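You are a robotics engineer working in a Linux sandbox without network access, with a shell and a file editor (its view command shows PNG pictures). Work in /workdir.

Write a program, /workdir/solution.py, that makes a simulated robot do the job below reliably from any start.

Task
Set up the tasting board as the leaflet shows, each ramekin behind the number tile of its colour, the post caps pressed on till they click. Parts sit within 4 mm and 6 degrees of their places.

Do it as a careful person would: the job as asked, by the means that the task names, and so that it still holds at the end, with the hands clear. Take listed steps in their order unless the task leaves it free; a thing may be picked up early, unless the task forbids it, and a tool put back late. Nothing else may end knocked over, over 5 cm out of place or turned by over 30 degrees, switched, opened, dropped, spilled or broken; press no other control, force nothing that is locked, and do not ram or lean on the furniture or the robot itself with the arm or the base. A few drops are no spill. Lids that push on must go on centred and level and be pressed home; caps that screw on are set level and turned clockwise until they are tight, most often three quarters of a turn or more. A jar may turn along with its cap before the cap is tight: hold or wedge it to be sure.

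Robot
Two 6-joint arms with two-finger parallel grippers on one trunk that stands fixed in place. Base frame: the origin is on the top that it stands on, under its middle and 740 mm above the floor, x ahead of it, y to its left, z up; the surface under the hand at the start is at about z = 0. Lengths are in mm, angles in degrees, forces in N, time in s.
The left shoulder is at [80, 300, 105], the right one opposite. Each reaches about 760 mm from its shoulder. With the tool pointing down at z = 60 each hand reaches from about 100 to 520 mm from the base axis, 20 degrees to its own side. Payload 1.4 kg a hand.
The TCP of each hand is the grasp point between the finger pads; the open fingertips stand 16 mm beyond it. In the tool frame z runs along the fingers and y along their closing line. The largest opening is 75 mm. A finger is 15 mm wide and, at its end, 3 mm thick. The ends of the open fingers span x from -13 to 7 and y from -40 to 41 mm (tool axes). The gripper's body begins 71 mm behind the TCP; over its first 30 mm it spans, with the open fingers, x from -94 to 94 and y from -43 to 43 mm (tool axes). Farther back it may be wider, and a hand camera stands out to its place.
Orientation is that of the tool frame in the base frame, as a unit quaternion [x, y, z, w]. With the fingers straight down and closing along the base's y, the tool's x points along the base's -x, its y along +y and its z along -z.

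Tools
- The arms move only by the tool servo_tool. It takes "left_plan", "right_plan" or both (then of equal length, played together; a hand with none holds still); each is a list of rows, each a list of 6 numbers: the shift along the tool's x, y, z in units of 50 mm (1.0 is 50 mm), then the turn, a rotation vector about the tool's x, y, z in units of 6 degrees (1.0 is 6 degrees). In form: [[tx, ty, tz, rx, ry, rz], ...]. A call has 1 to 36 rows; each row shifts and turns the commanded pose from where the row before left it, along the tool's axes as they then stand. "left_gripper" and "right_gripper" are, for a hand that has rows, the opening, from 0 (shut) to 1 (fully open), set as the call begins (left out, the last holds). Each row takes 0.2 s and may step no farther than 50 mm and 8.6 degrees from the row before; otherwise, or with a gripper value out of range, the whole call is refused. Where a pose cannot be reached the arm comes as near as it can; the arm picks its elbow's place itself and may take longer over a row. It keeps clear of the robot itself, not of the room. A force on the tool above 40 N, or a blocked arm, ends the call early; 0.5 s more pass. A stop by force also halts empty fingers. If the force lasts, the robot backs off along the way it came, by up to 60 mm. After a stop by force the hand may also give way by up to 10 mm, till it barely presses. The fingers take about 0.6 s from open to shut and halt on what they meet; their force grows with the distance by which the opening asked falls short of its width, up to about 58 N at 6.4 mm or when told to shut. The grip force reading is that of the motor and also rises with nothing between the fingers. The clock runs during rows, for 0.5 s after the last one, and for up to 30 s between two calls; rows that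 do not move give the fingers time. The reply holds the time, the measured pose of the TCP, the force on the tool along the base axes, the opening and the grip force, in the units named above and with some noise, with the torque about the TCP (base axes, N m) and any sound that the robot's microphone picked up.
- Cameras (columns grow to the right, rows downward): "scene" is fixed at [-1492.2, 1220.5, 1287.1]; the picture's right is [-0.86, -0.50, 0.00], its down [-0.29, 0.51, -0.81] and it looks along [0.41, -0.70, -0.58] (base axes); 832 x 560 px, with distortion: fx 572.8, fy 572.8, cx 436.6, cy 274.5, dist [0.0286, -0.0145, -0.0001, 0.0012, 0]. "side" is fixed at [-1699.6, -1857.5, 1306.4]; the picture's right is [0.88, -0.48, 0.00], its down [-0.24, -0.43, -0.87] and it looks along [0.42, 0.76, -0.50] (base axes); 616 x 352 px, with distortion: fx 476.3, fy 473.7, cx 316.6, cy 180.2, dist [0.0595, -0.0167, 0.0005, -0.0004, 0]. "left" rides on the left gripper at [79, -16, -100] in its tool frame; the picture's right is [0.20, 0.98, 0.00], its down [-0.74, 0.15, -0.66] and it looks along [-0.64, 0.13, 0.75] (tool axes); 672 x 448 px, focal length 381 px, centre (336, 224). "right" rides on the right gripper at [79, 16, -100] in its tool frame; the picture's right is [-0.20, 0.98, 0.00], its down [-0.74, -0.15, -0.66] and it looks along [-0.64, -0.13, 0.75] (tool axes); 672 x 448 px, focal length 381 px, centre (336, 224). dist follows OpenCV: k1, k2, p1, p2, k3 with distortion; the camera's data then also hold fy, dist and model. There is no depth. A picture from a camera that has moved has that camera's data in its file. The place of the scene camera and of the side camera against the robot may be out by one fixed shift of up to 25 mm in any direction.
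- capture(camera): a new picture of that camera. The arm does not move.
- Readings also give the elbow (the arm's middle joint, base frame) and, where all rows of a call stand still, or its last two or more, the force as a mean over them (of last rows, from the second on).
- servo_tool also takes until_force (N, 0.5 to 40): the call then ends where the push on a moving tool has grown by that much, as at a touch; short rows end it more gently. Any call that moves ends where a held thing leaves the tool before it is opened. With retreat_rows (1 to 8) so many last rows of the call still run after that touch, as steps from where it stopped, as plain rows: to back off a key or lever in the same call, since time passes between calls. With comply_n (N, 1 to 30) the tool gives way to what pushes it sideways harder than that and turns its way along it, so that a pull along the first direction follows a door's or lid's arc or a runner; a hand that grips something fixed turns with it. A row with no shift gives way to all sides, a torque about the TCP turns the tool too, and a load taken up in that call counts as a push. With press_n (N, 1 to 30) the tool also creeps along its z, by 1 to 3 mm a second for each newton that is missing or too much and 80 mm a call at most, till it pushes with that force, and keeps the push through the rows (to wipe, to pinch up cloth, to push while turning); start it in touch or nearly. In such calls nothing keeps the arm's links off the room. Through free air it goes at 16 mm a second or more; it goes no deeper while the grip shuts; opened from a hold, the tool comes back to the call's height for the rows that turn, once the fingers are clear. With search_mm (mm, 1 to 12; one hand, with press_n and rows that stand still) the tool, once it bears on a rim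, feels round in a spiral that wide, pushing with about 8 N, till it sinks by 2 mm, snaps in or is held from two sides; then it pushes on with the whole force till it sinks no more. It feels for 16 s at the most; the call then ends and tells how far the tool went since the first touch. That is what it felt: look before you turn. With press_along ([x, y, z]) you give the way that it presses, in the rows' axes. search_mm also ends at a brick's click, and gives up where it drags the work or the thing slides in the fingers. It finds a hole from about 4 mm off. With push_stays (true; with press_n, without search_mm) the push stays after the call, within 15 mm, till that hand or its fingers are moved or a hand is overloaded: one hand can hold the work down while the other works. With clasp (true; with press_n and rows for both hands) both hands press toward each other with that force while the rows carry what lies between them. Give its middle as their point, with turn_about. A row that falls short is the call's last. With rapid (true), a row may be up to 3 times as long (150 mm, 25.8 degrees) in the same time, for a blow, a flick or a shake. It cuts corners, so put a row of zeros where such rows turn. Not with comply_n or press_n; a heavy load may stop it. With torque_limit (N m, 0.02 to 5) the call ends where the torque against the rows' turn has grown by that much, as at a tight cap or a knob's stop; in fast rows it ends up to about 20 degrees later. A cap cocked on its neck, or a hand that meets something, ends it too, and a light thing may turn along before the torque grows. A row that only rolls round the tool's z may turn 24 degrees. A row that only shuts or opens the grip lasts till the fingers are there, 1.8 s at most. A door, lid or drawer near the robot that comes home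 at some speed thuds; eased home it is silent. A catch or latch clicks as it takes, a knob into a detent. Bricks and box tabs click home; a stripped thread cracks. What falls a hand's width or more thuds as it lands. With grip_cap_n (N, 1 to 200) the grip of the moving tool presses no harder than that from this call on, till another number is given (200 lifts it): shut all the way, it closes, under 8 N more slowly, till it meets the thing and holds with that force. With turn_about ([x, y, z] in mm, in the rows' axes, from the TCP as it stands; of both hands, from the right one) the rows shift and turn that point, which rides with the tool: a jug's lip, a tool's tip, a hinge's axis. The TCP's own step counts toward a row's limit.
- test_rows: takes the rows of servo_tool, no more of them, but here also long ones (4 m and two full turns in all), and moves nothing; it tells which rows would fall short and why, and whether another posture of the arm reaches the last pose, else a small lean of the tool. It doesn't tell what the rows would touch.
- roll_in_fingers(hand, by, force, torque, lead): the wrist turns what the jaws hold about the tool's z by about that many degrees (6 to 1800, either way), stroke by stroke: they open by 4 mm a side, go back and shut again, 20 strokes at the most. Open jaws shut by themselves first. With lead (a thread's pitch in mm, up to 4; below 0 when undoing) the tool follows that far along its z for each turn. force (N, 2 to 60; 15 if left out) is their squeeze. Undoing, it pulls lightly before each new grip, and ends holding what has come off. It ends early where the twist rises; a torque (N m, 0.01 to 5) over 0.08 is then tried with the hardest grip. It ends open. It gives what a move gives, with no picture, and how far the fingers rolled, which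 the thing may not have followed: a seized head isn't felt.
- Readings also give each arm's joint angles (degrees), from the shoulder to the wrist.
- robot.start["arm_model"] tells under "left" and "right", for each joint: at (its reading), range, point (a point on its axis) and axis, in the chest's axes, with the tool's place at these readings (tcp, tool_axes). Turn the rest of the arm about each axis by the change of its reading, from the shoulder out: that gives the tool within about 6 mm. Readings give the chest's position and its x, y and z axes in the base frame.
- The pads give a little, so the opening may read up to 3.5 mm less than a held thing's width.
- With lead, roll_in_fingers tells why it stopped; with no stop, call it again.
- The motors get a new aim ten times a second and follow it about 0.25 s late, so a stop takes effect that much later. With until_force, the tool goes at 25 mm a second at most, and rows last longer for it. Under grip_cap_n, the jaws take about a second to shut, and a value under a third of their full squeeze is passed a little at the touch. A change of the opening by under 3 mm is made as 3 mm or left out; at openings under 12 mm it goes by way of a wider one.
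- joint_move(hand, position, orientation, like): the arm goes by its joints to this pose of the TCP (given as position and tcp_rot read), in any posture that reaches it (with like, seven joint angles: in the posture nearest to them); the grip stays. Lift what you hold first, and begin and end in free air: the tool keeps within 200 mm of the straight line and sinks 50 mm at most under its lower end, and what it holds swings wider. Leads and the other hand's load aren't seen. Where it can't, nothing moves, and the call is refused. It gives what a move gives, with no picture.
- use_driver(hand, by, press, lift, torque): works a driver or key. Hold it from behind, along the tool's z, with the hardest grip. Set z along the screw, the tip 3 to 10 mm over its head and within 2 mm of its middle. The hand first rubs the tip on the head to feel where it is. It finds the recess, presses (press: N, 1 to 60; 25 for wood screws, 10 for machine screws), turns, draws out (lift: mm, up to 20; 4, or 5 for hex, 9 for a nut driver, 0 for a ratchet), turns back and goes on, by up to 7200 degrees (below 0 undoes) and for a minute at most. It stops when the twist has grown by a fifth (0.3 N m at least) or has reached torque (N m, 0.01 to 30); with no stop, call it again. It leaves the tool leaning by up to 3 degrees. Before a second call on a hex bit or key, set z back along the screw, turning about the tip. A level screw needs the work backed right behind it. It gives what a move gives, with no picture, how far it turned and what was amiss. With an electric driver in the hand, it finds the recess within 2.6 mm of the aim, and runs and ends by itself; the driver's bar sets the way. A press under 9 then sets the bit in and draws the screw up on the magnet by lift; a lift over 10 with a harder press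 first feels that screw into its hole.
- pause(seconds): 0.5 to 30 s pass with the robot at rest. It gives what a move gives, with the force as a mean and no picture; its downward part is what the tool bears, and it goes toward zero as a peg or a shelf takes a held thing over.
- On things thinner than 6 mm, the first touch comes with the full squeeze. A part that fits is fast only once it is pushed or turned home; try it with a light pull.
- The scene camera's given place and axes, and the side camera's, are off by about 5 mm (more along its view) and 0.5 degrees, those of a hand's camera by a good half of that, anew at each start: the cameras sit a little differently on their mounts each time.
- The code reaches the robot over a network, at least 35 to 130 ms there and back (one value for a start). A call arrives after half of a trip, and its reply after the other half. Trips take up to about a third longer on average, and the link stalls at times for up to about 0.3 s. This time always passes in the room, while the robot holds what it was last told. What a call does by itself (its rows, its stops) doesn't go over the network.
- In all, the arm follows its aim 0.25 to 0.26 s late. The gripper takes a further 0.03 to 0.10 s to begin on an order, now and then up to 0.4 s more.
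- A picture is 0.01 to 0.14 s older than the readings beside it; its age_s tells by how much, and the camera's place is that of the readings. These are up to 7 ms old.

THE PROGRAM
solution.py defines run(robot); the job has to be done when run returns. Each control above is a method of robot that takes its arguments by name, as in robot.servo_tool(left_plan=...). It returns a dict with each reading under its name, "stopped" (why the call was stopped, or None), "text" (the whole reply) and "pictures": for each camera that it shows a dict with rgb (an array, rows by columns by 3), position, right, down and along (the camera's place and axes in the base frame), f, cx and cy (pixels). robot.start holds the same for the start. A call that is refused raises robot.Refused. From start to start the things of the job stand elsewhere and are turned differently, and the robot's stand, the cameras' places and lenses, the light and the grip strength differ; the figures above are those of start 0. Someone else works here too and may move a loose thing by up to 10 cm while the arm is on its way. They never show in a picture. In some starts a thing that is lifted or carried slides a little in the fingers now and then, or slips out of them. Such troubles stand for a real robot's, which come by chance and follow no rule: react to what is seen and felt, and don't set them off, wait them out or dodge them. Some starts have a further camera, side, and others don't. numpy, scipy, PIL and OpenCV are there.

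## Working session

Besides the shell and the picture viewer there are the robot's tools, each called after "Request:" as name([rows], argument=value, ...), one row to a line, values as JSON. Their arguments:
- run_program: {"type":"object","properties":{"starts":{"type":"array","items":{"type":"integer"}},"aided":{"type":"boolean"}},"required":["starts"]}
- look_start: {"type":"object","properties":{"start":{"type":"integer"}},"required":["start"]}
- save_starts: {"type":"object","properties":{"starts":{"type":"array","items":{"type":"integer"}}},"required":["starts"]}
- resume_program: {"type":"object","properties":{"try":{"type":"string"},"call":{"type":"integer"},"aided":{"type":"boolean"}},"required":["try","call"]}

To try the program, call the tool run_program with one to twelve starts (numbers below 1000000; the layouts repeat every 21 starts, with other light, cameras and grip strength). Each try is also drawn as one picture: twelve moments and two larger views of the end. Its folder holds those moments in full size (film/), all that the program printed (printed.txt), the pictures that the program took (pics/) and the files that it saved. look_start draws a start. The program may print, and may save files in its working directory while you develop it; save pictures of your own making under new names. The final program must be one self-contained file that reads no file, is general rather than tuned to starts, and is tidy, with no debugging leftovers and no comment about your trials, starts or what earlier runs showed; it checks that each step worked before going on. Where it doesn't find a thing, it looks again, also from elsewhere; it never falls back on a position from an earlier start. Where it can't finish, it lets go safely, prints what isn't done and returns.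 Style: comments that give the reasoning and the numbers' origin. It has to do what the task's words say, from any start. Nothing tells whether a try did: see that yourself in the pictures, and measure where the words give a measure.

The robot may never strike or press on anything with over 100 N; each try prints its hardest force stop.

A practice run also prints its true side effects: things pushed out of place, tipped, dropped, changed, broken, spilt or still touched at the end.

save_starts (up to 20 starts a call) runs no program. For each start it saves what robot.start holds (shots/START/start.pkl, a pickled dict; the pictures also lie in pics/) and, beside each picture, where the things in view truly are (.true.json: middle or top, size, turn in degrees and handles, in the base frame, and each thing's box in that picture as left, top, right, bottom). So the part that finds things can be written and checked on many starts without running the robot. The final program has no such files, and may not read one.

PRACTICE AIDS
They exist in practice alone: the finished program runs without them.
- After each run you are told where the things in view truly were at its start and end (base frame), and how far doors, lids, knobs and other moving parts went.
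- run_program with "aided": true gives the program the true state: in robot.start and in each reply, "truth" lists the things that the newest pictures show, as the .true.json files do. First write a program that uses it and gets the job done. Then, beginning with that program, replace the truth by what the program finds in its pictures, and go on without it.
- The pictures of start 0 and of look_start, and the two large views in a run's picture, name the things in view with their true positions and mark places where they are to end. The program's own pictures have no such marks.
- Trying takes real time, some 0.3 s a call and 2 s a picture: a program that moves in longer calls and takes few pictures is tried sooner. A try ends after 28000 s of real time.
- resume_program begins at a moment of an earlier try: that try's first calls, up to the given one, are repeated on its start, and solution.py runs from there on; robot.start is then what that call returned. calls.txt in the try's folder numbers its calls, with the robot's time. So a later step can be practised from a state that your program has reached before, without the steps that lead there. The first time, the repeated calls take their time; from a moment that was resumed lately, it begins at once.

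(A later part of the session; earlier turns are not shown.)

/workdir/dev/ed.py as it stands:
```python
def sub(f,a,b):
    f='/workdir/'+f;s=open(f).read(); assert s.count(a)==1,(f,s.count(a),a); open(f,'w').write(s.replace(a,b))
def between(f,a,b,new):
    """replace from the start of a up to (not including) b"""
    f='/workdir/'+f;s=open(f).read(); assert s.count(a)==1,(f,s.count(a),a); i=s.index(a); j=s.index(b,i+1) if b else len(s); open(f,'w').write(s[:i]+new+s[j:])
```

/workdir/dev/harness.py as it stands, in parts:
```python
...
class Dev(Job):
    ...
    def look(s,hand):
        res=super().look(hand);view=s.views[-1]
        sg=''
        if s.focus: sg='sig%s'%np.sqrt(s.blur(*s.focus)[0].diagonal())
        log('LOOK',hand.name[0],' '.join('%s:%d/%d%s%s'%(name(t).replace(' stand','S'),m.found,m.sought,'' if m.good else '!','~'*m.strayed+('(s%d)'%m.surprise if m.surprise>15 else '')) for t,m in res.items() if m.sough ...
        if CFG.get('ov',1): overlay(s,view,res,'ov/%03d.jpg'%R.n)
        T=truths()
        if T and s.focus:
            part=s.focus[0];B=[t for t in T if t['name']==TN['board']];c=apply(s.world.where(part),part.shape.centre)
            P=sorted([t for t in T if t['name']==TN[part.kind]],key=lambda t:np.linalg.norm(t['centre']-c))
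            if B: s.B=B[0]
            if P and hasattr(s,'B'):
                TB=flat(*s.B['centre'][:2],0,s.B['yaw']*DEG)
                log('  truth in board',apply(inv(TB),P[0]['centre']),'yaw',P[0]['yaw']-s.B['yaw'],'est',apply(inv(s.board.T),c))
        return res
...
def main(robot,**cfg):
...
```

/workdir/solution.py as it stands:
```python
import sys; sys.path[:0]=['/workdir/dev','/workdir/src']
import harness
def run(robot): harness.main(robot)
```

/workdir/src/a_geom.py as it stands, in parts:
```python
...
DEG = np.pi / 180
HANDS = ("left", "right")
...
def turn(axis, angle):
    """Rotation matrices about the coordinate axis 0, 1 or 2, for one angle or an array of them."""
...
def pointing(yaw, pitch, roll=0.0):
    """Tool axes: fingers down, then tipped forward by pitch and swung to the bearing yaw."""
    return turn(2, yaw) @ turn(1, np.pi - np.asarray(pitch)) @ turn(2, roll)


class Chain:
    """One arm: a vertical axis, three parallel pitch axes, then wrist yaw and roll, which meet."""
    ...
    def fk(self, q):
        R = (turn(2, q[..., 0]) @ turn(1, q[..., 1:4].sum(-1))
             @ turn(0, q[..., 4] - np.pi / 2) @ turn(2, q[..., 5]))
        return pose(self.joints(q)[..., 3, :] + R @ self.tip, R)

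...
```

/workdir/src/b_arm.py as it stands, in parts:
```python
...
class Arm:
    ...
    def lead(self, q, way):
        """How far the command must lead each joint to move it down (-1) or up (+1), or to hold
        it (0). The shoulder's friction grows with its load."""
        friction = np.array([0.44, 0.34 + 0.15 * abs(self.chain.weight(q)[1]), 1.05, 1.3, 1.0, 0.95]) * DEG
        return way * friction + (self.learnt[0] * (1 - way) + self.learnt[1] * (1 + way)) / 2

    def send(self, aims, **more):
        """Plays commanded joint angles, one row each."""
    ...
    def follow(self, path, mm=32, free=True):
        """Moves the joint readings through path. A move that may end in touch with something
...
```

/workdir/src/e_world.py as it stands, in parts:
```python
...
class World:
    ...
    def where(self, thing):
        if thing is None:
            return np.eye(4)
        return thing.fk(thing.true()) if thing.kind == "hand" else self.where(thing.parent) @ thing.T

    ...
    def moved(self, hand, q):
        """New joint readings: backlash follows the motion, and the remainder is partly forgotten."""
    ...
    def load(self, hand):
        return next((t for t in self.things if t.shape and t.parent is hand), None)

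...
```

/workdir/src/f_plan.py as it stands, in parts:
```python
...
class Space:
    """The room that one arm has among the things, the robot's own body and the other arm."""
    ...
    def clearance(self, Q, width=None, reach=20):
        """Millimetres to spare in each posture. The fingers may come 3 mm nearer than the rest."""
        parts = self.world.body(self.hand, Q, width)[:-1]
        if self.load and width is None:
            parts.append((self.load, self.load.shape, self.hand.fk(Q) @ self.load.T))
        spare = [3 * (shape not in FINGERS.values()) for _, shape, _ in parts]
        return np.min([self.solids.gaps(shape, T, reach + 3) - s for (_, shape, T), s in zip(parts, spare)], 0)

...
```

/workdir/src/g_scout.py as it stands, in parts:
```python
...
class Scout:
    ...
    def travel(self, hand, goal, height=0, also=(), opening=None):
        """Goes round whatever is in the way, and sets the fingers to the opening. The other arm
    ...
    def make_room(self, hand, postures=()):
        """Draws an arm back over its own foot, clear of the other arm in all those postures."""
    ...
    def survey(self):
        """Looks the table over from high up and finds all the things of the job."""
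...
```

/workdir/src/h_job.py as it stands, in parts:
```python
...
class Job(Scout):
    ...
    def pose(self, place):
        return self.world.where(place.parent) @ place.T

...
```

```bash
cd /workdir && awk '$1>=172 && $1<=235' runs/015_start0/log.txt | grep -v "travel \|let_go\| ease \|peck right" | sed -E 's/(LOOK . [^ ]+ [^ ]+) .* (E\[)/\1 \2/; s/ +/ /g; s/truth in board/T/; s/follow n. //; s/ F \[[^]]*\]//; s/0\. /0 /g' | cut -c1-150
```

```text
172 r dq[ 6.87 8.64 -15.59 7.07 0.04 0.93] err[ 0.38 1.69 -4.04 2.09 0.44 0.74] E[5.67 3.92 30.95 | -0.09 -0.51 -0.49]
173 LOOK r board:85/86 postS:74/80 E[4.57 3.77 30.54 | 0.73 1.26 0.11] sig[0.22 0.12 0.2 ]
173 T [152.05 54.37 84. ] yaw 0.0 est [152.78 57.52 83.43]
174 r dq[ 0.2 -4.62 11.05 -8.09 1.07 -0.12] err[ 0.01 0.25 -0.12 -0.92 -0.19 -0.03] E[5.21 2.33 17.75 | 0.53 -1.24 0.13]
175 r dq[-0.01 -0.25 0.13 1.1 0.19 0.02] err[-0.05 0.27 0.28 0.06 -0.24 0.17] E[-1.28 -0.03 14.70 | 0.23 0.12 -0.17]
176 r dq[ 0.05 -0.27 -0.31 -0.25 0.25 -0.15] err[-0.01 -0.8 0.86 -1.35 0.13 0.06] E[4.53 0.79 21.74 | 0.41 -1.83 -0.10]
177 LOOK r postS:71/83 board:82/84 E[5.68 -0.59 21.18 | 0.38 -1.73 -0.12] sig[0.24 0.11 0.19]
177 T [156.01 53.81 75. ] yaw -1.0 est [156.88 56.39 74.06]
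177 watch right post at[156. 52. 10.] 14
178 l dq[-22.75 47.09 -33.54 -5.68 40.64 91.37] err[-0.13 0.34 -1.8 0.23 0.15 0.18] E[5.68 -0.59 21.18 | 0.38 -1.73 -0.12]
179 LOOK l board:121/121 tile1:62/95 E[4.91 -0.56 21.73 | 0.34 -2.01 -0.03] sig[0.17 0.1 0.1 ]
179 T [156.01 53.81 75. ] yaw -1.0 est [156.81 55.4 74.6 ]
180 r dq[ 0.16 1.05 -1.26 1.83 -0.36 0.18] err[-0.16 -1.15 0.97 -0.33 0.02 0.1 ] E[-0.48 -1.29 23.24 | 0.30 -1.03 -0.24]
181 r dq[ 0.15 1.15 -0.97 0.32 -0.02 -0.09] err[ 0.01 0.68 -0.81 0.51 -0.01 0.09] E[1.04 0.73 16.56 | 0.09 -0.14 -0.07]
182 r dq[ 0 0 0 0.15 0.28 -0.09] err[ 0.07 0 -0.04 0.25 0.05 -0.12] E[-0.74 0.20 16.48 | -0.19 0.17 0.16]
183 r dq[ 0 0 0 -0.4 0.13 0.12] err[ 0.02 -0.09 0.19 0.23 0.05 -0.02] E[-0.98 -0.19 16.44 | -0.32 0.14 0.03]
184 r dq[ 0 0 0 -0.37 0.02 0.03] err[ 0.04 0.1 -0.21 0.53 0.13 0.11] E[-0.49 -0.06 16.56 | -0.40 0.07 -0.10]
185 r dq[ 0 0 0 -0.38 -0.02 -0.08] err[ 0.01 -0.06 0.12 -0.42 0.03 0.03] E[2.02 0.72 16.97 | -0.27 -0.47 -0.03]
186 r dq[0 1.33 0 0 0 0 ] err[ 0.01 -0.86 0.17 -0.16 -0.06 -0.06] E[1.40 0.59 12.39 | -0.40 -0.01 0.03]
186 peck -> False
187 r dq[ 0 -0.72 0 0 0 0 ] err[-0.09 0.72 -0.45 0.38 -0.11 0.04] E[2.57 0.14 14.39 | -0.29 -0.21 -0.11]
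188 r dq[-0.02 -1.09 1.07 -0.53 -0.47 -0.07] err[ 0.08 -0.72 0.37 -0.23 0.4 0.07] E[0.87 0.76 22.55 | -0.00 -1.16 0.01]
189 r dq[-0.09 0.7 -0.4 0.4 -0.4 -0.07] err[ 0.02 -0.68 0.64 -0.54 -0.29 0.03] E[-0.07 2.16 21.18 | 0.55 -0.87 0.17]
190 r dq[ 0 0 0 -0.13 0.75 -0.02] err[ 0 -0.06 0.04 0.12 -0.12 0.01] E[0.24 0.71 21.55 | 0.17 -1.01 0.05]
191 r dq[ 0 0 0 -0.15 0.14 -0 ] err[-0.05 0.11 -0.24 0 -0.19 -0.06] E[1.94 0.61 21.83 | 0.23 -1.24 0.06]
192 r dq[0 0 0 0.35 0 0.03] err[-0.02 0.01 0.02 -0.35 0.12 0.04] E[1.97 0.10 21.64 | 0.16 -1.23 -0.07]
193 r dq[ 0 0 0 0.33 -0.36 -0.03] err[ 0.02 -0.05 0.03 0.4 0.18 -0.2 ] E[-0.88 -0.43 21.46 | -0.01 -0.70 0.20]
194 r dq[0 1.88 0 0 0 0 ] err[-0 -0.68 -0.19 0.09 -0.01 0.08] E[-1.99 -0.84 12.39 | -0.28 0.38 0.10]
194 peck -> False
195 r dq[ 0 -0.73 0 0 0 0 ] err[-0.02 0.42 -0.06 -0.02 -0.11 -0.03] E[-1.20 -0.70 15.41 | -0.14 0.00 0.12]
196 r dq[ 0 0 0 -0.64 -0.04 0.2 ] err[-0.06 0.13 -0.19 0.28 -0.06 -0.16] E[0.52 -0.51 15.34 | 0.03 -0.20 0.03]
197 r dq[ 0 0 0 -0.13 -0.13 0.13] err[-0.01 -0.05 0.12 0.02 0.02 -0.13] E[0.52 -0.20 15.33 | 0.15 -0.22 0.04]
198 r dq[ 0 0 0 -0.11 -0.06 0.12] err[-0.04 -0.01 0.07 0.05 0.04 -0.16] E[0.63 -0.59 15.18 | 0.15 -0.23 0.03]
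199 r dq[ 0 0 0 -0.1 -0.16 0.14] err[-0.01 0.11 -0.43 0.19 -0.19 0.14] E[1.94 1.32 16.32 | 0.64 -0.40 -0.14]
200 r dq[0 1.25 0 0 0 0 ] err[ 0.08 -0.93 0.25 -0.18 0.02 0.11] E[0.85 2.00 12.56 | 0.55 0.01 -0.14]
200 peck -> False
201 r dq[ 0 -0.7 0 0 0 0 ] err[-0.04 0.3 -0.43 0.34 0.03 -0.09] E[2.64 1.98 17.99 | 0.70 -0.64 -0.10]
202 LOOK r postS:70/83 board:76/80 E[1.99 3.68 17.21 | 0.49 -0.25 0.16] sig[0.23 0.11 0.17]
202 T [151.63 51.4 71. ] yaw -1.0 est [152.69 53.8 70.11]
202 watch right post at[156. 52. 10.] 14
203 l dq[ 0.11 0.39 -0.63 0.69 0.26 0.35] err[ 0.12 -0.07 -0.38 0.55 0.08 -0.11] E[1.99 3.68 17.21 | 0.49 -0.25 0.16]
204 LOOK l board:111/113 tile1:74/96 E[1.26 3.71 17.74 | 0.47 -0.46 0.19] sig[0.16 0.1 0.1 ]
204 T [151.63 51.4 71. ] yaw -1.0 est [152.64 52.91 70.64]
205 r dq[-0.01 -0.01 0.06 0.23 1.09 -0.02] err[ 0.06 -0.1 0.14 0.54 0.31 -0.14] E[-1.90 -1.65 17.58 | -0.96 -0.01 0.00]
206 r dq[ 0 0 0 -0.79 -0.36 0.13] err[-0.04 0.06 -0.25 -0.03 -0.01 -0.06] E[2.19 -0.20 18.65 | -0.55 -0.75 -0.06]
207 r dq[ 0 0 0 0.39 -0.12 0.05] err[ 0.03 0.01 -0.01 -0.35 -0.12 0.04] E[1.84 1.00 18.56 | -0.32 -0.68 -0.03]
208 r dq[ 0 0 0 0.36 0.38 -0.02] err[ 0.04 -0.05 -0.27 0 0.09 -0.04] E[2.32 0.34 20.29 | -0.58 -0.86 -0.03]
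209 r dq[0 1.72 0 0 0 0 ] err[ 0.06 -0.71 -0.09 -0.19 -0.03 -0.1 ] E[1.67 0.58 12.30 | -0.84 -0.03 0.14]
209 peck -> False
210 r dq[ 0 -0.73 0 0 0 0 ] err[-0.03 -0.47 -0.08 0.02 -0.02 0.11] E[3.62 1.09 22.72 | -0.44 -1.27 0.01]
211 r dq[-0.31 -0.12 1.12 -0.47 -1. -0.08] err[ 0.09 0.13 -0.92 -0.36 0.17 -0 ] E[6.46 2.00 22.36 | 0.29 -1.67 0.05]
212 r dq[-0.08 -0.13 0.92 0.54 -0.17 -0 ] err[ 0.14 0.19 -0.76 0.35 0.16 0.04] E[2.08 1.44 20.42 | 0.06 -0.76 0.08]
213 r dq[ 0 0 0 0.34 0.27 -0.23] err[ 0.03 0.02 -0.67 0.21 -0.16 -0.01] E[2.26 1.47 23.09 | -0.05 -0.83 0.33]
214 r dq[ 0 0 0 0.3 0.24 -0 ] err[ 0.03 0 -0.05 -0.25 -0.23 0.03] E[2.18 1.74 23.28 | -0.04 -0.83 0.33]
215 r dq[0 0 0 0.3 0.31 0 ] err[-0.04 0.06 -0.14 -0.03 0.26 0.09] E[2.02 -0.44 23.37 | -0.47 -0.77 0.04]
216 r dq[ 0 0 0 0.14 -0.57 -0.11] err[ 0.02 -0.12 0.18 -0.28 -0.04 0.01] E[1.32 1.09 23.63 | -0.12 -0.70 0.29]
217 r dq[0 2.13 0 0 0 0 ] err[-0.1 -0.58 -0.13 0.06 -0.05 0.03] E[-0.03 -0.43 11.31 | -0.46 0.75 0.12]
217 peck -> False
218 r dq[ 0 -0.85 0 0 0 0 ] err[-0.05 0.25 -0.42 0.32 0.09 -0.12] E[1.50 -0.60 18.39 | -0.33 0.00 0.19]
219 r dq[ 0 0 0 -0.2 -0.51 0.01] err[-0.02 -0.1 0.15 0.08 -0.06 0.07] E[0.86 1.06 18.56 | 0.18 0.10 0.23]
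220 r dq[ 0 0 0 -0.18 -0 -0.08] err[-0 -0.06 -0.31 0.07 0.04 0.03] E[2.54 1.40 20.63 | 0.26 -0.29 0.28]
221 r dq[ 0 0 0 0.33 -0.06 -0.04] err[-0.02 0.09 -0.12 0.73 -0.21 -0.09] E[-1.73 0.86 19.77 | 0.21 0.65 0.44]
222 r dq[ 0 0 0 -0.79 0.35 0.05] err[-0.01 -0.08 0.15 0.25 -0.29 0.01] E[-0.30 1.11 20.12 | 0.30 0.31 0.36]
223 r dq[0 1.71 0 0 0 0 ] err[ 0.07 -0.6 -0.23 -0.03 -0.04 0.02] E[-0.84 1.64 11.94 | 0.08 1.18 0.41]
223 peck -> False
224 r dq[ 0 -0.78 0 0 0 0 ] err[-0.07 0.31 -0.67 0.5 -0.06 -0.1 ] E[1.39 1.68 19.16 | 0.30 0.39 0.46]
225 LOOK r postS:73/84 board:75/79 E[1.10 3.51 18.62 | 0.25 0.74 0.75] sig[0.22 0.11 0.17]
225 T [151.63 51.4 72. ] yaw 0.0 est [152.68 53.65 71.52]
225 watch right post at[156. 52. 10.] 14
226 l dq[ 0.08 0.26 -0.49 0.51 0.18 0.17] err[ 0.09 0.24 -0.38 0.5 0.12 0.15] E[1.10 3.51 18.62 | 0.25 0.74 0.75]
227 LOOK l board:109/111 tile1:65/96 E[0.44 3.51 19.09 | 0.24 0.53 0.76] sig[0.16 0.1 0.1 ]
227 T [151.63 51.4 72. ] yaw 0.0 est [152.67 52.84 71.99]
228 r dq[-0.02 0.12 -0.09 0.22 1.17 0.11] err[-0.19 0.58 -1.43 0.11 -0.05 -0.1 ] E[6.26 -0.48 21.32 | -0.51 -0.25 0.24]
229 r dq[ 0 0 0 1.02 -0.63 0.03] err[ 0 -0.02 -0.62 0.66 0.03 0.05] E[0.61 -0.44 23.47 | -0.37 0.83 0.25]
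230 r dq[ 0 0 0 -0.3 -0.08 -0.03] err[-0.05 -0.07 0.12 0.2 -0.05 -0 ] E[0.48 -0.52 23.56 | -0.26 0.85 0.26]
231 r dq[ 0 0 0 -0.29 -0.09 -0.02] err[ 0.07 0.05 -0.06 0.34 0.22 0.06] E[0.43 -0.10 23.38 | -0.31 0.86 0.27]
232 r dq[0 2.12 0 0 0 0 ] err[ 0.1 -1.15 0.65 -0.51 -0.02 -0.05] E[-1.93 -0.10 12.43 | -0.65 2.04 0.40]
232 peck -> False
233 r dq[ 0 -0.72 0 0 0 0 ] err[-0.1 -0.68 -0.22 0.02 0.05 0.01] E[0.98 -0.28 25.01 | -0.25 0.48 0.29]
234 r dq[ 0.01 -1.83 4.8 -3.98 0 0.34] err[-0.1 1.24 -1.35 0.49 -0.06 0.13] E[3.43 -0.31 14.82 | 0.11 -0.16 -0.28]
235 r dq[ 0.12 -1.24 1.35 -0.47 0.13 -0.11] err[ 0.02 -1.16 0.59 -0.69 0.24 0.16] E[3.00 0.03 25.36 | 0.31 -1.80 -0.25]
```

```bash
cd /workdir/dev && cat mv.py && cat > t38.py <<'EOF'
import sys,pickle,glob
sys.path[:0]=['/workdir/dev','/workdir/src']
from a_geom import *
np.set_printoptions(precision=2,suppress=True,linewidth=200)
def moves(d):
    out=[]
    with open(d+'/moves.pkl','rb') as f:
        while True:
            try: out.append(pickle.load(f))
            except EOFError: return out
st=pickle.load(open('/workdir/shots/0/start.pkl','rb'))
ch={h:Chain(st,h) for h in HANDS}
if __name__=='__main__':
  rows=[]
  for d in sorted(glob.glob('/workdir/runs/'+sys.argv[1]+'*')):
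    for m in moves(d):
        if m['action']=='follow' and m['k'].get('free',True) and len(m['a'][0])==1 and not m['stopped']:
            dq=m['a'][0][-1]-m['q0']
            if np.abs(dq[:3]).max()<1e-6:
                e=m['q']-m['a'][0][-1];c=ch[m['hand']]
                rows.append([(m['q0'][2]+c.bend)/DEG,*(e/DEG),np.linalg.norm((c.fk(m['q'])-c.fk(m['a'][0][-1]))[:2,3])])
  rows=np.array(rows)
  for a,b in ((0,30),(30,40),(40,50),(50,60),(60,75),(75,90),(90,180)):
    k=(rows[:,0]>=a)&(rows[:,0]<b)
    if k.any(): print(a,b,k.sum(),np.sqrt((rows[k,1:]**2).mean(0)))
EOF
python3 t38.py 015
```

```text
import pickle,sys
sys.path[:0]=['/workdir/dev','/workdir/src']
from b_arm import *
np.set_printoptions(precision=2,suppress=True,linewidth=200)
def moves(run):
    f=open(f'/workdir/runs/{run}/moves.pkl','rb');out=[]
    while 1:
        try: out.append(pickle.load(f))
        except EOFError: return out
0 30 1 [0.03 0.04 0.04 0.5  0.01 0.27 2.38]
30 40 73 [0.06 0.11 0.3  0.33 0.19 0.17 1.27]
40 50 181 [0.06 0.09 0.24 0.32 0.16 0.11 1.27]
50 60 52 [0.07 0.07 0.15 0.25 0.14 0.1  1.  ]
60 75 82 [0.06 0.08 0.12 0.22 0.16 0.13 0.96]
75 90 55 [0.06 0.07 0.1  0.22 0.13 0.14 1.03]
90 180 27 [0.05 0.05 0.09 0.28 0.18 0.14 1.31]
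```

```bash
cd /workdir && cat > dev/exp1.py <<'EOF'
import sys; sys.path[:0]=['/workdir/dev','/workdir/src']
import harness
from harness import *
def script(J):
    R=harness.R;W=J.world;rng=np.random.default_rng(int(abs(R.start['left_position'][0])*10))
    J.survey()
    out=[]
    for hand,r in zip(J.hands,rng.permutation([330,470])):
        side=np.sign(hand.chain.base[1]);A=hand.arm;ch=A.chain
        Q=np.array([hand.ik(pose(ch.base+turn(2,side*a*DEG)@[r,0,150],pointing(side*a*DEG,30*DEG))) for a in range(-40,45,5)])
        q=Q[Space(W,hand).clearance(Q,reach=60).argmax()];J.travel(hand,q,150)
        q0=A.q.copy()
        def rec(tag,t): out.append((tag,(q0[2]+ch.bend)/DEG,(A.q-t)/DEG,(ch.fk(A.q)-ch.fk(t))[:3,3]@turn(2,t[0]),R.last['t']))
        def target():
            t=A.q.copy();t[3:]+=rng.normal(0,0.3,3)*DEG;return t
        m=np.array([0,0,0,1,1,1.]);fr=np.array([.44,1.4,1.05,1.3,1.,.95])*DEG
        for i in range(10):
            t=target();A.follow([t]);rec('A',t)
        for tag,back,sg,hold,slow in(('B+',2,1,2,1),('B-',2,-1,2,1),('B1',0.8,1,2,1),('Bs',2,1,1,4)):
            u=A.lead(A.q,sg*m);c=A.aim.copy()
            for i in range(12):
                t=target();a=np.where(m>0,t+u,c);b=a-sg*m*(back*DEG+2*fr)
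                A.send(np.array([b,b]+list(np.linspace(b,a,slow+1)[1:])+[a]*hold+[a-sg*m*fr]));rec(tag if i>1 else '-',t)
                u+=(t-A.q)*(0.5 if i else 1)
        for tag,rep in(('C1',1),('C2',2)):
            u=A.lead(A.q,0);c=A.aim.copy()
            for i in range(10):
                t=target();a=np.where(m>0,t+u,c)
                A.send(np.array([a+m*fr*k*(-1)**j for j,k in enumerate(np.linspace(2.4 if rep==1 else 1.7,0.8,12//rep+2)) for _ in range(rep)]+[a]));rec(tag if i>1 else '-',t)
                u+=(t-A.q)*(0.5 if i else 1)
        c=A.aim.copy();e=np.eye(6)[1]
        for i in range(12):
            sg=(-1)**i;t=A.q+e*sg*1.3*DEG;a=np.where(e>0,t+A.lead(t,sg*e),c);p=A.q.copy()
            A.send(A.rows([a]*3,2.5 if i<6 else 10));p[1]=A.q[1];rec('S%+d%s'%(sg,'s' if i<6 else 'f'),p);out[-1][2][1]=(A.q-t)[1]/DEG
        W.moved(hand,A.q);J.make_room(hand)
    pickle.dump(out,open('exp.pkl','wb'))
def run(robot): harness.main(robot,script=script)
EOF
cp dev/exp1.py solution.py
```

```text
(no output)
```

Request:
run_program(starts=[7,0,3,4])

```text
start 7: the program ran to its end; ended at 180 s after 90 calls; force stops 0; side effects: none; picture: runs/016_start7/film.png
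truly, at the start (base frame, mm): tasting board middle [334.0, -21.0, 12.0], turned -92.0 degrees; tasting ramekin middle [390.0, 204.0, 17.0], turned -92.0 degrees; number tile middle [210.0, 0.0, 23.0], turned -98.0 degrees; tasting spoon middle [339.0, -400.0, 70.0], turned -86.0 degrees; tasting ramekin middle [301.0, 211.0, 17.0], turned -94.0 degrees; number tile middle [190.0, -143.0, 23.0], turned -98.0 degrees; tasting spoon middle [399.0, -395.0, 70.0], turned -86.0 degrees; tasting ramekin middle [434.0, 309.0, 17.0], turned -66.0 degrees; number tile middle [220.0, 71.0, 23.0], turned -98.0 degrees; tasting spoon middle [459.0, -391.0, 70.0], turned -86.0 degrees; tasting ramekin middle [285.0, 300.0, 17.0], turned -85.0 degrees; number tile middle [200.0, -71.0, 23.0], turned -98.0 degrees; tasting spoon middle [519.0, -386.0, 70.0], turned -86.0 degrees; rail post middle [335.0, -293.0, 49.0], turned -96.0 degrees; rail post middle [406.0, -301.0, 49.0], turned -96.0 degrees; spoon rail middle [108.0, -41.0, 6.0], turned 95.0 degrees
truly, at the end (base frame, mm): tasting board middle [334.0, -21.0, 12.0], turned -92.0 degrees; tasting ramekin middle [390.0, 204.0, 17.0], turned -92.0 degrees; number tile middle [210.0, 0.0, 23.0], turned -98.0 degrees; tasting spoon middle [339.0, -400.0, 70.0], turned -86.0 degrees; tasting ramekin middle [301.0, 211.0, 17.0], turned -94.0 degrees; number tile middle [190.0, -143.0, 23.0], turned -98.0 degrees; tasting spoon middle [399.0, -395.0, 70.0], turned -86.0 degrees; tasting ramekin middle [434.0, 309.0, 17.0], turned -66.0 degrees; tasting spoon middle [459.0, -391.0, 70.0], turned -86.0 degrees; tasting ramekin middle [285.0, 300.0, 17.0], turned -85.0 degrees; number tile middle [200.0, -71.0, 23.0],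 turned -98.0 degrees; tasting spoon middle [519.0, -386.0, 70.0], turned -86.0 degrees; rail post middle [335.0, -293.0, 49.0], turned -96.0 degrees; rail post middle [406.0, -301.0, 49.0], turned -96.0 degrees; spoon rail middle [108.0, -41.0, 6.0], turned 95.0 degrees; post cap middle [349.0, 278.0, 9.0], turned -85.0 degrees
t=time.time();r=getattr(s.r,n)(**k);s.wait+=time.time()-t;s.n+=1;s.last={**s.last,**r};s.pics+=n=='capture'
                    ~~~~~~~~~~~~~~^^^^^
           ~~~~~~~~~~~~^^
Refused: row 2 steps farther than a row can; nothing moved

start 0: the program ran to its end; ended at 199 s after 96 calls; force stops 0; side effects: none; picture: runs/016_start0/film.png
truly, at the start (base frame, mm): tasting board middle [449.0, 32.0, 12.0], turned -82.0 degrees; tasting ramekin middle [483.0, 275.0, 17.0], turned -99.0 degrees; number tile middle [250.0, 114.0, 23.0], turned -98.0 degrees; tasting spoon middle [441.0, -375.0, 70.0], turned -59.0 degrees; tasting ramekin middle [398.0, 273.0, 17.0], turned -71.0 degrees; number tile middle [229.0, -28.0, 23.0], turned -98.0 degrees; tasting spoon middle [493.0, -345.0, 70.0], turned -59.0 degrees; tasting ramekin middle [460.0, 357.0, 17.0], turned -81.0 degrees; number tile middle [260.0, 185.0, 23.0], turned -98.0 degrees; tasting spoon middle [544.0, -314.0, 70.0], turned -59.0 degrees; tasting ramekin middle [333.0, 373.0, 17.0], turned -88.0 degrees; number tile middle [239.0, 43.0, 23.0], turned -98.0 degrees; tasting spoon middle [596.0, -284.0, 70.0], turned -59.0 degrees; rail post middle [441.0, -183.0, 49.0], turned -87.0 degrees; rail post middle [512.0, -179.0, 49.0], turned -87.0 degrees; spoon rail middle [343.0, 16.0, 6.0], turned -84.0 degrees
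truly, at the end (base frame, mm): tasting board middle [449.0, 32.0, 12.0], turned -82.0 degrees; tasting ramekin middle [483.0, 275.0, 17.0], turned -99.0 degrees; number tile middle [250.0, 114.0, 23.0], turned -98.0 degrees; tasting spoon middle [441.0, -375.0, 70.0], turned -59.0 degrees; tasting ramekin middle [398.0, 273.0, 17.0], turned -71.0 degrees; number tile middle [229.0, -28.0, 23.0], turned -98.0 degrees; tasting spoon middle [493.0, -345.0, 70.0], turned -59.0 degrees; tasting ramekin middle [460.0, 357.0, 17.0], turned -81.0 degrees; number tile middle [260.0, 185.0, 23.0], turned -98.0 degrees; tasting spoon middle [544.0, -314.0, 70.0], turned -59.0 degrees; tasting ramekin middle [333.0, 373.0, 17.0], turned -88.0 degrees; number tile middle [239.0, 43.0, 23.0], turned -98.0 degrees; tasting spoon middle [596.0, -284.0, 70.0], turned -59.0 degrees; rail post middle [441.0, -183.0, 49.0], turned -87.0 degrees; rail post middle [512.0, -179.0, 49.0], turned -87.0 degrees; spoon rail middle [343.0, 16.0, 6.0], turned -84.0 degrees
t=time.time();r=getattr(s.r,n)(**k);s.wait+=time.time()-t;s.n+=1;s.last={**s.last,**r};s.pics+=n=='capture'
                    ~~~~~~~~~~~~~~^^^^^
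           ~~~~~~~~~~~~^^
Refused: row 2 steps farther than a row can; nothing moved

start 3: the program ran to its end; ended at 173 s after 90 calls; force stops 0; side effects: none; picture: runs/016_start3/film.png
truly, at the start (base frame, mm): tasting board middle [471.0, 95.0, 12.0], turned -100.0 degrees; tasting ramekin middle [560.0, 329.0, 17.0], turned -100.0 degrees; number tile middle [330.0, 118.0, 23.0], turned -106.0 degrees; tasting spoon middle [293.0, -181.0, 70.0], turned -98.0 degrees; tasting ramekin middle [327.0, 297.0, 17.0], turned -133.0 degrees; number tile middle [290.0, -20.0, 23.0], turned -106.0 degrees; tasting spoon middle [352.0, -190.0, 70.0], turned -98.0 degrees; tasting ramekin middle [684.0, 395.0, 17.0], turned -110.0 degrees; number tile middle [350.0, 187.0, 23.0], turned -106.0 degrees; tasting spoon middle [412.0, -198.0, 70.0], turned -98.0 degrees; tasting ramekin middle [463.0, 431.0, 17.0], turned -66.0 degrees; number tile middle [310.0, 49.0, 23.0], turned -106.0 degrees; tasting spoon middle [471.0, -206.0, 70.0], turned -98.0 degrees; rail post middle [372.0, -100.0, 49.0], turned -104.0 degrees; rail post middle [442.0, -117.0, 49.0], turned -104.0 degrees; spoon rail middle [221.0, 81.0, 6.0], turned 72.0 degrees
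truly, at the end (base frame, mm): tasting board middle [471.0, 95.0, 12.0], turned -100.0 degrees; tasting ramekin middle [560.0, 329.0, 17.0], turned -100.0 degrees; number tile middle [330.0, 118.0, 23.0], turned -106.0 degrees; tasting spoon middle [293.0, -181.0, 70.0], turned -98.0 degrees; tasting ramekin middle [327.0, 297.0, 17.0], turned -133.0 degrees; number tile middle [290.0, -20.0, 23.0], turned -106.0 degrees; tasting spoon middle [352.0, -190.0, 70.0], turned -98.0 degrees; tasting ramekin middle [684.0, 395.0, 17.0], turned -110.0 degrees; number tile middle [350.0, 187.0, 23.0], turned -106.0 degrees; tasting spoon middle [412.0, -198.0, 70.0], turned -98.0 degrees; tasting ramekin middle [463.0, 431.0, 17.0], turned -66.0 degrees; number tile middle [310.0, 49.0, 23.0], turned -106.0 degrees; tasting spoon middle [471.0, -206.0, 70.0], turned -98.0 degrees; rail post middle [372.0, -100.0, 49.0], turned -104.0 degrees; rail post middle [442.0, -117.0, 49.0], turned -104.0 degrees; spoon rail middle [221.0, 81.0, 6.0], turned 72.0 degrees
t=time.time();r=getattr(s.r,n)(**k);s.wait+=time.time()-t;s.n+=1;s.last={**s.last,**r};s.pics+=n=='capture'
                    ~~~~~~~~~~~~~~^^^^^
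           ~~~~~~~~~~~~^^
Refused: row 2 steps farther than a row can; nothing moved

start 4: the program ran to its end; ended at 179 s after 90 calls; force stops 0; side effects: none; picture: runs/016_start4/film.png
truly, at the start (base frame, mm): tasting board middle [441.0, 168.0, 12.0], turned -98.0 degrees; tasting ramekin middle [504.0, 416.0, 17.0], turned -103.0 degrees; number tile middle [231.0, 251.0, 23.0], turned -83.0 degrees; tasting spoon middle [273.0, -109.0, 70.0], turned -128.0 degrees; tasting ramekin middle [411.0, 420.0, 17.0], turned -112.0 degrees; number tile middle [249.0, 108.0, 23.0], turned -83.0 degrees; tasting spoon middle [320.0, -147.0, 70.0], turned -128.0 degrees; tasting ramekin middle [589.0, 499.0, 17.0], turned -107.0 degrees; number tile middle [222.0, 323.0, 23.0], turned -83.0 degrees; tasting spoon middle [367.0, -184.0, 70.0], turned -128.0 degrees; tasting ramekin middle [438.0, 517.0, 17.0], turned -91.0 degrees; number tile middle [240.0, 180.0, 23.0], turned -83.0 degrees; tasting spoon middle [414.0, -221.0, 70.0], turned -128.0 degrees; rail post middle [339.0, -41.0, 49.0], turned -91.0 degrees; rail post middle [411.0, -42.0, 49.0], turned -91.0 degrees; spoon rail middle [334.0, 192.0, 6.0], turned -97.0 degrees
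truly, at the end (base frame, mm): tasting board middle [441.0, 168.0, 12.0], turned -98.0 degrees; tasting ramekin middle [504.0, 416.0, 17.0], turned -103.0 degrees; number tile middle [231.0, 251.0, 23.0], turned -83.0 degrees; tasting spoon middle [273.0, -109.0, 70.0], turned -128.0 degrees; tasting ramekin middle [411.0, 420.0, 17.0], turned -112.0 degrees; number tile middle [249.0, 108.0, 23.0], turned -83.0 degrees; tasting spoon middle [320.0, -147.0, 70.0], turned -128.0 degrees; tasting ramekin middle [589.0, 499.0, 17.0], turned -107.0 degrees; number tile middle [222.0, 323.0, 23.0], turned -83.0 degrees; tasting spoon middle [367.0, -184.0, 70.0], turned -128.0 degrees; tasting ramekin middle [438.0, 517.0, 17.0], turned -91.0 degrees; number tile middle [240.0, 180.0, 23.0], turned -83.0 degrees; tasting spoon middle [414.0, -221.0, 70.0], turned -128.0 degrees; rail post middle [339.0, -41.0, 49.0], turned -91.0 degrees; rail post middle [411.0, -42.0, 49.0], turned -91.0 degrees; spoon rail middle [334.0, 192.0, 6.0], turned -97.0 degrees
t=time.time();r=getattr(s.r,n)(**k);s.wait+=time.time()-t;s.n+=1;s.last={**s.last,**r};s.pics+=n=='capture'
                    ~~~~~~~~~~~~~~^^^^^
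           ~~~~~~~~~~~~^^
Refused: row 2 steps farther than a row can; nothing moved
```

```bash
cd /workdir && python3 - <<'EOF'
import sys; sys.path.insert(0,'dev')
from ed import *
sub('dev/exp1.py',"m=np.array([0,0,0,1,1,1.])","m=np.array([0,0,0,1,1,0.])")
sub('dev/exp1.py',"t[3:]+=rng.normal(0,0.3,3)*DEG","t[3:5]+=rng.normal(0,0.3,2)*DEG")
sub('dev/exp1.py',"R.last['t']))\n","R.last['t']));pickle.dump(out,open('exp.pkl','wb'))\n")
EOF
cp dev/exp1.py solution.py
```

```text
(no output)
```

Request:
run_program(starts=[7,0,3])

```text
start 7: the program ran to its end; ended at 519 s after 214 calls; force stops 0; side effects: none; picture: runs/017_start7/film.png
truly, at the start (base frame, mm): tasting board middle [334.0, -21.0, 12.0], turned -92.0 degrees; tasting ramekin middle [390.0, 204.0, 17.0], turned -92.0 degrees; number tile middle [210.0, 0.0, 23.0], turned -98.0 degrees; tasting spoon middle [339.0, -400.0, 70.0], turned -86.0 degrees; tasting ramekin middle [301.0, 211.0, 17.0], turned -94.0 degrees; number tile middle [190.0, -143.0, 23.0], turned -98.0 degrees; tasting spoon middle [399.0, -395.0, 70.0], turned -86.0 degrees; tasting ramekin middle [434.0, 309.0, 17.0], turned -66.0 degrees; number tile middle [220.0, 71.0, 23.0], turned -98.0 degrees; tasting spoon middle [459.0, -391.0, 70.0], turned -86.0 degrees; tasting ramekin middle [285.0, 300.0, 17.0], turned -85.0 degrees; number tile middle [200.0, -71.0, 23.0], turned -98.0 degrees; tasting spoon middle [519.0, -386.0, 70.0], turned -86.0 degrees; rail post middle [335.0, -293.0, 49.0], turned -96.0 degrees; rail post middle [406.0, -301.0, 49.0], turned -96.0 degrees; spoon rail middle [108.0, -41.0, 6.0], turned 95.0 degrees
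truly, at the end (base frame, mm): tasting board middle [334.0, -21.0, 12.0], turned -92.0 degrees; tasting ramekin middle [390.0, 204.0, 17.0], turned -92.0 degrees; number tile middle [210.0, 0.0, 23.0], turned -98.0 degrees; tasting spoon middle [339.0, -400.0, 70.0], turned -86.0 degrees; tasting ramekin middle [301.0, 211.0, 17.0], turned -94.0 degrees; number tile middle [190.0, -143.0, 23.0], turned -98.0 degrees; tasting spoon middle [399.0, -395.0, 70.0], turned -86.0 degrees; tasting ramekin middle [434.0, 309.0, 17.0], turned -66.0 degrees; tasting spoon middle [459.0, -391.0, 70.0], turned -86.0 degrees; tasting ramekin middle [285.0, 300.0, 17.0], turned -85.0 degrees; number tile middle [200.0, -71.0, 23.0], turned -98.0 degrees; tasting spoon middle [519.0, -386.0, 70.0], turned -86.0 degrees; rail post middle [335.0, -293.0, 49.0], turned -96.0 degrees; rail post middle [406.0, -301.0, 49.0], turned -96.0 degrees; spoon rail middle [108.0, -41.0, 6.0], turned 95.0 degrees; post cap middle [349.0, 278.0, 9.0], turned -85.0 degrees

start 0: the program ran to its end; ended at 511 s after 214 calls; force stops 0; side effects: none; picture: runs/017_start0/film.png
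truly, at the start (base frame, mm): tasting board middle [449.0, 32.0, 12.0], turned -82.0 degrees; tasting ramekin middle [483.0, 275.0, 17.0], turned -99.0 degrees; number tile middle [250.0, 114.0, 23.0], turned -98.0 degrees; tasting spoon middle [441.0, -375.0, 70.0], turned -59.0 degrees; tasting ramekin middle [398.0, 273.0, 17.0], turned -71.0 degrees; number tile middle [229.0, -28.0, 23.0], turned -98.0 degrees; tasting spoon middle [493.0, -345.0, 70.0], turned -59.0 degrees; tasting ramekin middle [460.0, 357.0, 17.0], turned -81.0 degrees; number tile middle [260.0, 185.0, 23.0], turned -98.0 degrees; tasting spoon middle [544.0, -314.0, 70.0], turned -59.0 degrees; tasting ramekin middle [333.0, 373.0, 17.0], turned -88.0 degrees; number tile middle [239.0, 43.0, 23.0], turned -98.0 degrees; tasting spoon middle [596.0, -284.0, 70.0], turned -59.0 degrees; rail post middle [441.0, -183.0, 49.0], turned -87.0 degrees; rail post middle [512.0, -179.0, 49.0], turned -87.0 degrees; spoon rail middle [343.0, 16.0, 6.0], turned -84.0 degrees
truly, at the end (base frame, mm): tasting board middle [449.0, 32.0, 12.0], turned -82.0 degrees; tasting ramekin middle [483.0, 275.0, 17.0], turned -99.0 degrees; number tile middle [250.0, 114.0, 23.0], turned -98.0 degrees; tasting spoon middle [441.0, -375.0, 70.0], turned -59.0 degrees; tasting ramekin middle [398.0, 273.0, 17.0], turned -71.0 degrees; number tile middle [229.0, -28.0, 23.0], turned -98.0 degrees; tasting spoon middle [493.0, -345.0, 70.0], turned -59.0 degrees; tasting ramekin middle [460.0, 357.0, 17.0], turned -81.0 degrees; number tile middle [260.0, 185.0, 23.0], turned -98.0 degrees; tasting spoon middle [544.0, -314.0, 70.0], turned -59.0 degrees; tasting ramekin middle [333.0, 373.0, 17.0],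 turned -88.0 degrees; number tile middle [239.0, 43.0, 23.0], turned -98.0 degrees; tasting spoon middle [596.0, -284.0, 70.0], turned -59.0 degrees; rail post middle [441.0, -183.0, 49.0], turned -87.0 degrees; rail post middle [512.0, -179.0, 49.0], turned -87.0 degrees; spoon rail middle [343.0, 16.0, 6.0], turned -84.0 degrees

start 3: the program ran to its end; ended at 499 s after 214 calls; force stops 0; side effects: none; picture: runs/017_start3/film.png
truly, at the start (base frame, mm): tasting board middle [471.0, 95.0, 12.0], turned -100.0 degrees; tasting ramekin middle [560.0, 329.0, 17.0], turned -100.0 degrees; number tile middle [330.0, 118.0, 23.0], turned -106.0 degrees; tasting spoon middle [293.0, -181.0, 70.0], turned -98.0 degrees; tasting ramekin middle [327.0, 297.0, 17.0], turned -133.0 degrees; number tile middle [290.0, -20.0, 23.0], turned -106.0 degrees; tasting spoon middle [352.0, -190.0, 70.0], turned -98.0 degrees; tasting ramekin middle [684.0, 395.0, 17.0], turned -110.0 degrees; number tile middle [350.0, 187.0, 23.0], turned -106.0 degrees; tasting spoon middle [412.0, -198.0, 70.0], turned -98.0 degrees; tasting ramekin middle [463.0, 431.0, 17.0], turned -66.0 degrees; number tile middle [310.0, 49.0, 23.0], turned -106.0 degrees; tasting spoon middle [471.0, -206.0, 70.0], turned -98.0 degrees; rail post middle [372.0, -100.0, 49.0], turned -104.0 degrees; rail post middle [442.0, -117.0, 49.0], turned -104.0 degrees; spoon rail middle [221.0, 81.0, 6.0], turned 72.0 degrees
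truly, at the end (base frame, mm): tasting board middle [471.0, 95.0, 12.0], turned -100.0 degrees; tasting ramekin middle [560.0, 329.0, 17.0], turned -100.0 degrees; number tile middle [330.0, 118.0, 23.0], turned -106.0 degrees; tasting spoon middle [293.0, -181.0, 70.0], turned -98.0 degrees; tasting ramekin middle [327.0, 297.0, 17.0], turned -133.0 degrees; number tile middle [290.0, -20.0, 23.0], turned -106.0 degrees; tasting spoon middle [352.0, -190.0, 70.0], turned -98.0 degrees; tasting ramekin middle [684.0, 395.0, 17.0], turned -110.0 degrees; number tile middle [350.0, 187.0, 23.0], turned -106.0 degrees; tasting spoon middle [412.0, -198.0, 70.0], turned -98.0 degrees; tasting ramekin middle [463.0, 431.0, 17.0], turned -66.0 degrees; number tile middle [310.0, 49.0, 23.0], turned -106.0 degrees; tasting spoon middle [471.0, -206.0, 70.0], turned -98.0 degrees; rail post middle [372.0, -100.0, 49.0], turned -104.0 degrees; rail post middle [442.0, -117.0, 49.0], turned -104.0 degrees; spoon rail middle [221.0, 81.0, 6.0], turned 72.0 degrees
```

```bash
cd /workdir && cat > dev/t39.py <<'EOF'
import pickle,glob,sys,numpy as np
np.set_printoptions(precision=2,suppress=True,linewidth=200)
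out=[r for f in glob.glob('/workdir/runs/%s*/exp.pkl'%sys.argv[1]) for r in pickle.load(open(f,'rb'))]
for far in (True,False):
  print('elbow',sorted({round(r[1]) for r in out if (r[1]<70)==far}))
  for tag in dict.fromkeys(r[0] for r in out):
    k=[r for r in out if r[0]==tag and (r[1]<70)==far]
    if k and tag!='-': print('%5s'%tag,len(k),np.sqrt(np.mean([r[2]**2 for r in k],0)),np.sqrt(np.mean([r[3]**2 for r in k],0)),'med',np.median([np.abs(r[3]) for r in k],0))
EOF
python3 dev/t39.py 017
```

```text
elbow [49, 53, 56]
    A 30 [0.05 0.06 0.14 0.26 0.12 0.07] [1.   0.48 0.4 ] med [0.73 0.3  0.25]
   B+ 30 [0.07 0.08 0.16 0.32 0.14 0.07] [1.13 0.65 0.52] med [0.86 0.37 0.28]
   B- 30 [0.06 0.1  0.18 0.4  0.15 0.07] [1.42 0.44 0.6 ] med [0.98 0.32 0.38]
   B1 30 [0.05 0.07 0.14 0.27 0.14 0.08] [1.03 0.47 0.47] med [0.64 0.33 0.27]
   Bs 30 [0.06 0.08 0.15 0.32 0.12 0.06] [1.26 0.47 0.65] med [0.92 0.31 0.48]
   C1 24 [0.07 0.08 0.18 0.21 0.13 0.07] [0.82 0.53 0.92] med [0.61 0.45 0.34]
   C2 24 [0.03 0.07 0.15 0.22 0.11 0.05] [0.6  0.27 0.28] med [0.33 0.18 0.19]
 S+1s 9 [0.06 0.46 0.24 0.18 0.07 0.08] [0.17 0.43 1.13] med [0.14 0.44 1.07]
 S-1s 9 [0.05 0.43 0.34 0.25 0.06 0.06] [0.26 0.39 1.66] med [0.14 0.39 1.55]
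 S+1f 9 [0.07 0.65 0.3  0.25 0.07 0.09] [0.21 0.56 1.38] med [0.2  0.48 1.45]
 S-1f 9 [0.07 0.49 0.29 0.23 0.08 0.09] [0.2  0.52 1.34] med [0.19 0.35 0.81]
elbow [91, 94, 95]
    A 30 [0.08 0.05 0.07 0.19 0.17 0.08] [0.65 0.49 0.27] med [0.49 0.31 0.15]
   B+ 30 [0.11 0.06 0.09 0.26 0.15 0.07] [0.93 0.52 0.34] med [0.62 0.39 0.26]
   B- 30 [0.1  0.07 0.1  0.28 0.19 0.09] [1.13 0.56 0.44] med [0.68 0.33 0.28]
   B1 30 [0.1  0.06 0.09 0.3  0.19 0.1 ] [1.08 0.52 0.42] med [0.68 0.37 0.26]
   Bs 30 [0.08 0.07 0.09 0.26 0.13 0.07] [0.95 0.42 0.43] med [0.71 0.25 0.37]
   C1 24 [0.07 0.05 0.13 0.24 0.13 0.07] [0.83 0.47 0.55] med [0.58 0.41 0.25]
   C2 24 [0.12 0.05 0.13 0.17 0.14 0.06] [0.65 0.6  0.55] med [0.42 0.39 0.15]
 S+1s 9 [0.08 0.46 0.18 0.14 0.13 0.05] [0.21 0.31 0.89] med [0.14 0.24 0.4 ]
 S-1s 9 [0.1  0.3  0.19 0.13 0.15 0.09] [0.22 0.36 0.98] med [0.14 0.32 0.37]
 S+1f 9 [0.11 0.47 0.18 0.15 0.07 0.07] [0.18 0.56 0.88] med [0.15 0.54 0.82]
 S-1f 9 [0.1  0.45 0.19 0.14 0.08 0.07] [0.16 0.52 0.94] med [0.1  0.34 0.51]
```

```bash
cd /workdir && python3 - <<'EOF'
import pickle,glob,sys,numpy as np
np.set_printoptions(precision=2,suppress=True,linewidth=220)
out=pickle.load(open('runs/017_start0/exp.pkl','rb'))
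for h in (0,):
    o=out[90*h:90*h+90]
    d=np.array([r[2] for r in o])
    print(o[0][1])
    for j in (0,1,2,5): print(j,(100*d[10:78,j].cumsum()).round().astype(int))
    for j in (3,4): print(j,(100*d[10:78,j]).round().astype(int))
EOF
sed -n 60,62p runs/017_start0/calls.txt | cut -c1-500
```

```text
91.14189916628057
0 [  3  19  21  -4  -1  -4  -8   2  -3  -8   4   5  -6  11  -9 -12  -9   2  -9  14 -15  -1   4   3  11   3   6   5   4 -18  -7  -8  -5   1   8  11  -6  15  -3   0  -2 -11   4   4 -14 -10  -7   1  -5  -9   2  -1  -8  -4
   0  -7  -4  -6  -6   4  -6  19 -12  -7  12 -11   7  -8]
1 [ 6  5  6  4  4  0  5  2 -2 -2  6 -2 -1  1  7  1  0  7  6  0  4 11  1 -1  3 10  4  3  4  1 -2 -2  5 -4  6  9 14  5 17  4  4 15  7  4  6  1  2 11  5 -3  6  7  7  5  3  0  5  7  2 12  9 14 11  8  2  9  8  5]
2 [ -9  -9  -8  -8  -9  -3  -8  -8  -2  -3 -12  -6  -3  -4 -14  -4  -4  -9 -12  -8  -9 -21  -2  -2 -10 -16 -12 -10  -9 -11  -1  -5  -4   1 -16 -18 -20 -13 -23 -10  -7 -27 -13 -10 -14  -7  -9 -11  -4   1 -10 -14 -13  -4
  -4  -5 -12 -14  -5 -19 -14 -21 -21 -17  -4 -18 -14 -11]
5 [  8   1  10  -2   0   2  -7  -7  -6  -2   3   0   1   6  -3   1  -8  -3 -11   8 -12  -7   3  -2   9  -2  -1  -2  13  -9   9   3  -5   3  -5  -2  -3   9   0   4   6  -3  -4  -6 -14  -5   1   3   1  -2   1   3  11   7
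   3  -8  12   5  -1   9   3   9  -4   4   7   0   5  -4]
3 [-10  21   3 -12   1 -18  46  45  28  -8 -14  -8  98 -31  13 -65 -59 -50  13  64  -5 -27  -2  -1  22   2   0  40 -63 -25   4   3 -27 -31  70  81  23  -5 -52  -5 -36  77 -40 -27 -16   8  20  -7 -26   8  -3   6  39 -25
   4  24  15   6   3 -20  36  10 -10  -6  11   2  14   1]
4 [-13   9   0 -16   8 -18   7  -8   9  -6  16  -8  29 -24 -29  -1   1  19   9  31 -19 -20  20   7 -12  18 -24  25   1 -51 -12  10   0  29  19   5 -30   0 -15   4   1 -11  25   3 -22   6   9  32  17 -26   8  -8   8  -7
  19   7  10 -12 -10  -1  21  26 -14 -12  14 -19  -1 -19]
60 118.8 s servo_tool
61 120.6 s servo_tool
62 122.4 s servo_tool
```

```bash
cd /workdir/dev && cat > t40.py <<'EOF'
from t38 import *
rows=[];dif={h:[] for h in HANDS}
for d in sorted(glob.glob('/workdir/runs/015*')):
    last={}
    for m in moves(d):
        h=m['hand'];r=m['reply']
        if m['action']=='grip' and h in last and last[h]['action']=='follow' and m['a'][0]>0 and not m['load']:
            p=last[h]['reply']
            dp=(np.array(r[h+'_position'])-p[h+'_position'])@turn(2,m['q'][0])
            dr=(Rotation.from_quat(r[h+'_tcp_rot'])*Rotation.from_quat(p[h+'_tcp_rot']).inv()).as_rotvec()/DEG
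            rows.append([*dp,*dr,*(np.array(r[h+'_joint angles'])-p[h+'_joint angles'])[Chain.USED],*((m['q']-m['q0'])/DEG)])
        if 'start0' in d: dif[h].append(np.array(r[h+'_joint angles'])[Chain.USED]-m['q']/DEG)
rows=np.array(rows);print(len(rows));s=1.48*np.mean(np.abs(rows),0)*.845/2**.5;print(s[:3],s[3:6],s[6:12],s[12:])
for h in HANDS: print(np.mean(dif[h],0),np.std(dif[h],0))
EOF
python3 t40.py; grep -h "left the tool" ../runs/015_start4/log.txt | grep TEXT | cut -c1-400
```

```text
0
234     TEXT stopped in row 8 (right hand): the held thing left the tool; the commanded pose is now the measured one ['stopped in row 8 (right hand): the held thing left the tool; the commanded pose is now the measured one']
375     TEXT stopped in row 7 (left hand): the held thing left the tool; the commanded pose is now the measured one ['stopped in row 7 (left hand): the held thing left the tool; the commanded pose is now the measured one']
548     TEXT stopped in row 12 (left hand): the held thing left the tool; the commanded pose is now the measured one ['stopped in row 12 (left hand): the held thing left the tool; the commanded pose is now the measured one']
numpy/_core/fromnumeric.py:3860: RuntimeWarning: Mean of empty slice.
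  return _methods._mean(a, axis=axis, dtype=dtype,
numpy/_core/_methods.py:144: RuntimeWarning: invalid value encountered in scalar divide
  ret = ret.dtype.type(ret / rcount)
Traceback (most recent call last):
  File "/workdir/dev/t40.py", line 13, in <module>
    rows=np.array(rows);print(len(rows));s=1.48*np.mean(np.abs(rows),0)*.845/2**.5;print(s[:3],s[3:6],s[6:12],s[12:])
                                                                                         ~^^^^
IndexError: invalid index to scalar variable.
```

```bash
cd /workdir/dev && sed -i "s/^        if 'start0' in d:/        last[h]=m\n        if 'start0' in d:/" t40.py && python3 t40.py
```

```text
29
[0.14 0.18 0.19] [0.04 0.04 0.06] [0.04 0.01 0.03 0.02 0.02 0.01] [0.04 0.04 0.08 0.07 0.04 0.05]
[ 48.24  -0.03   0.06  -0.03 -11.65 -25.89] [35.89  0.07  0.12  0.1  32.9  57.26]
[ 0.02 -0.02  0.06 -0.04  0.01  0.02] [0.04 0.08 0.14 0.11 0.07 0.06]
```

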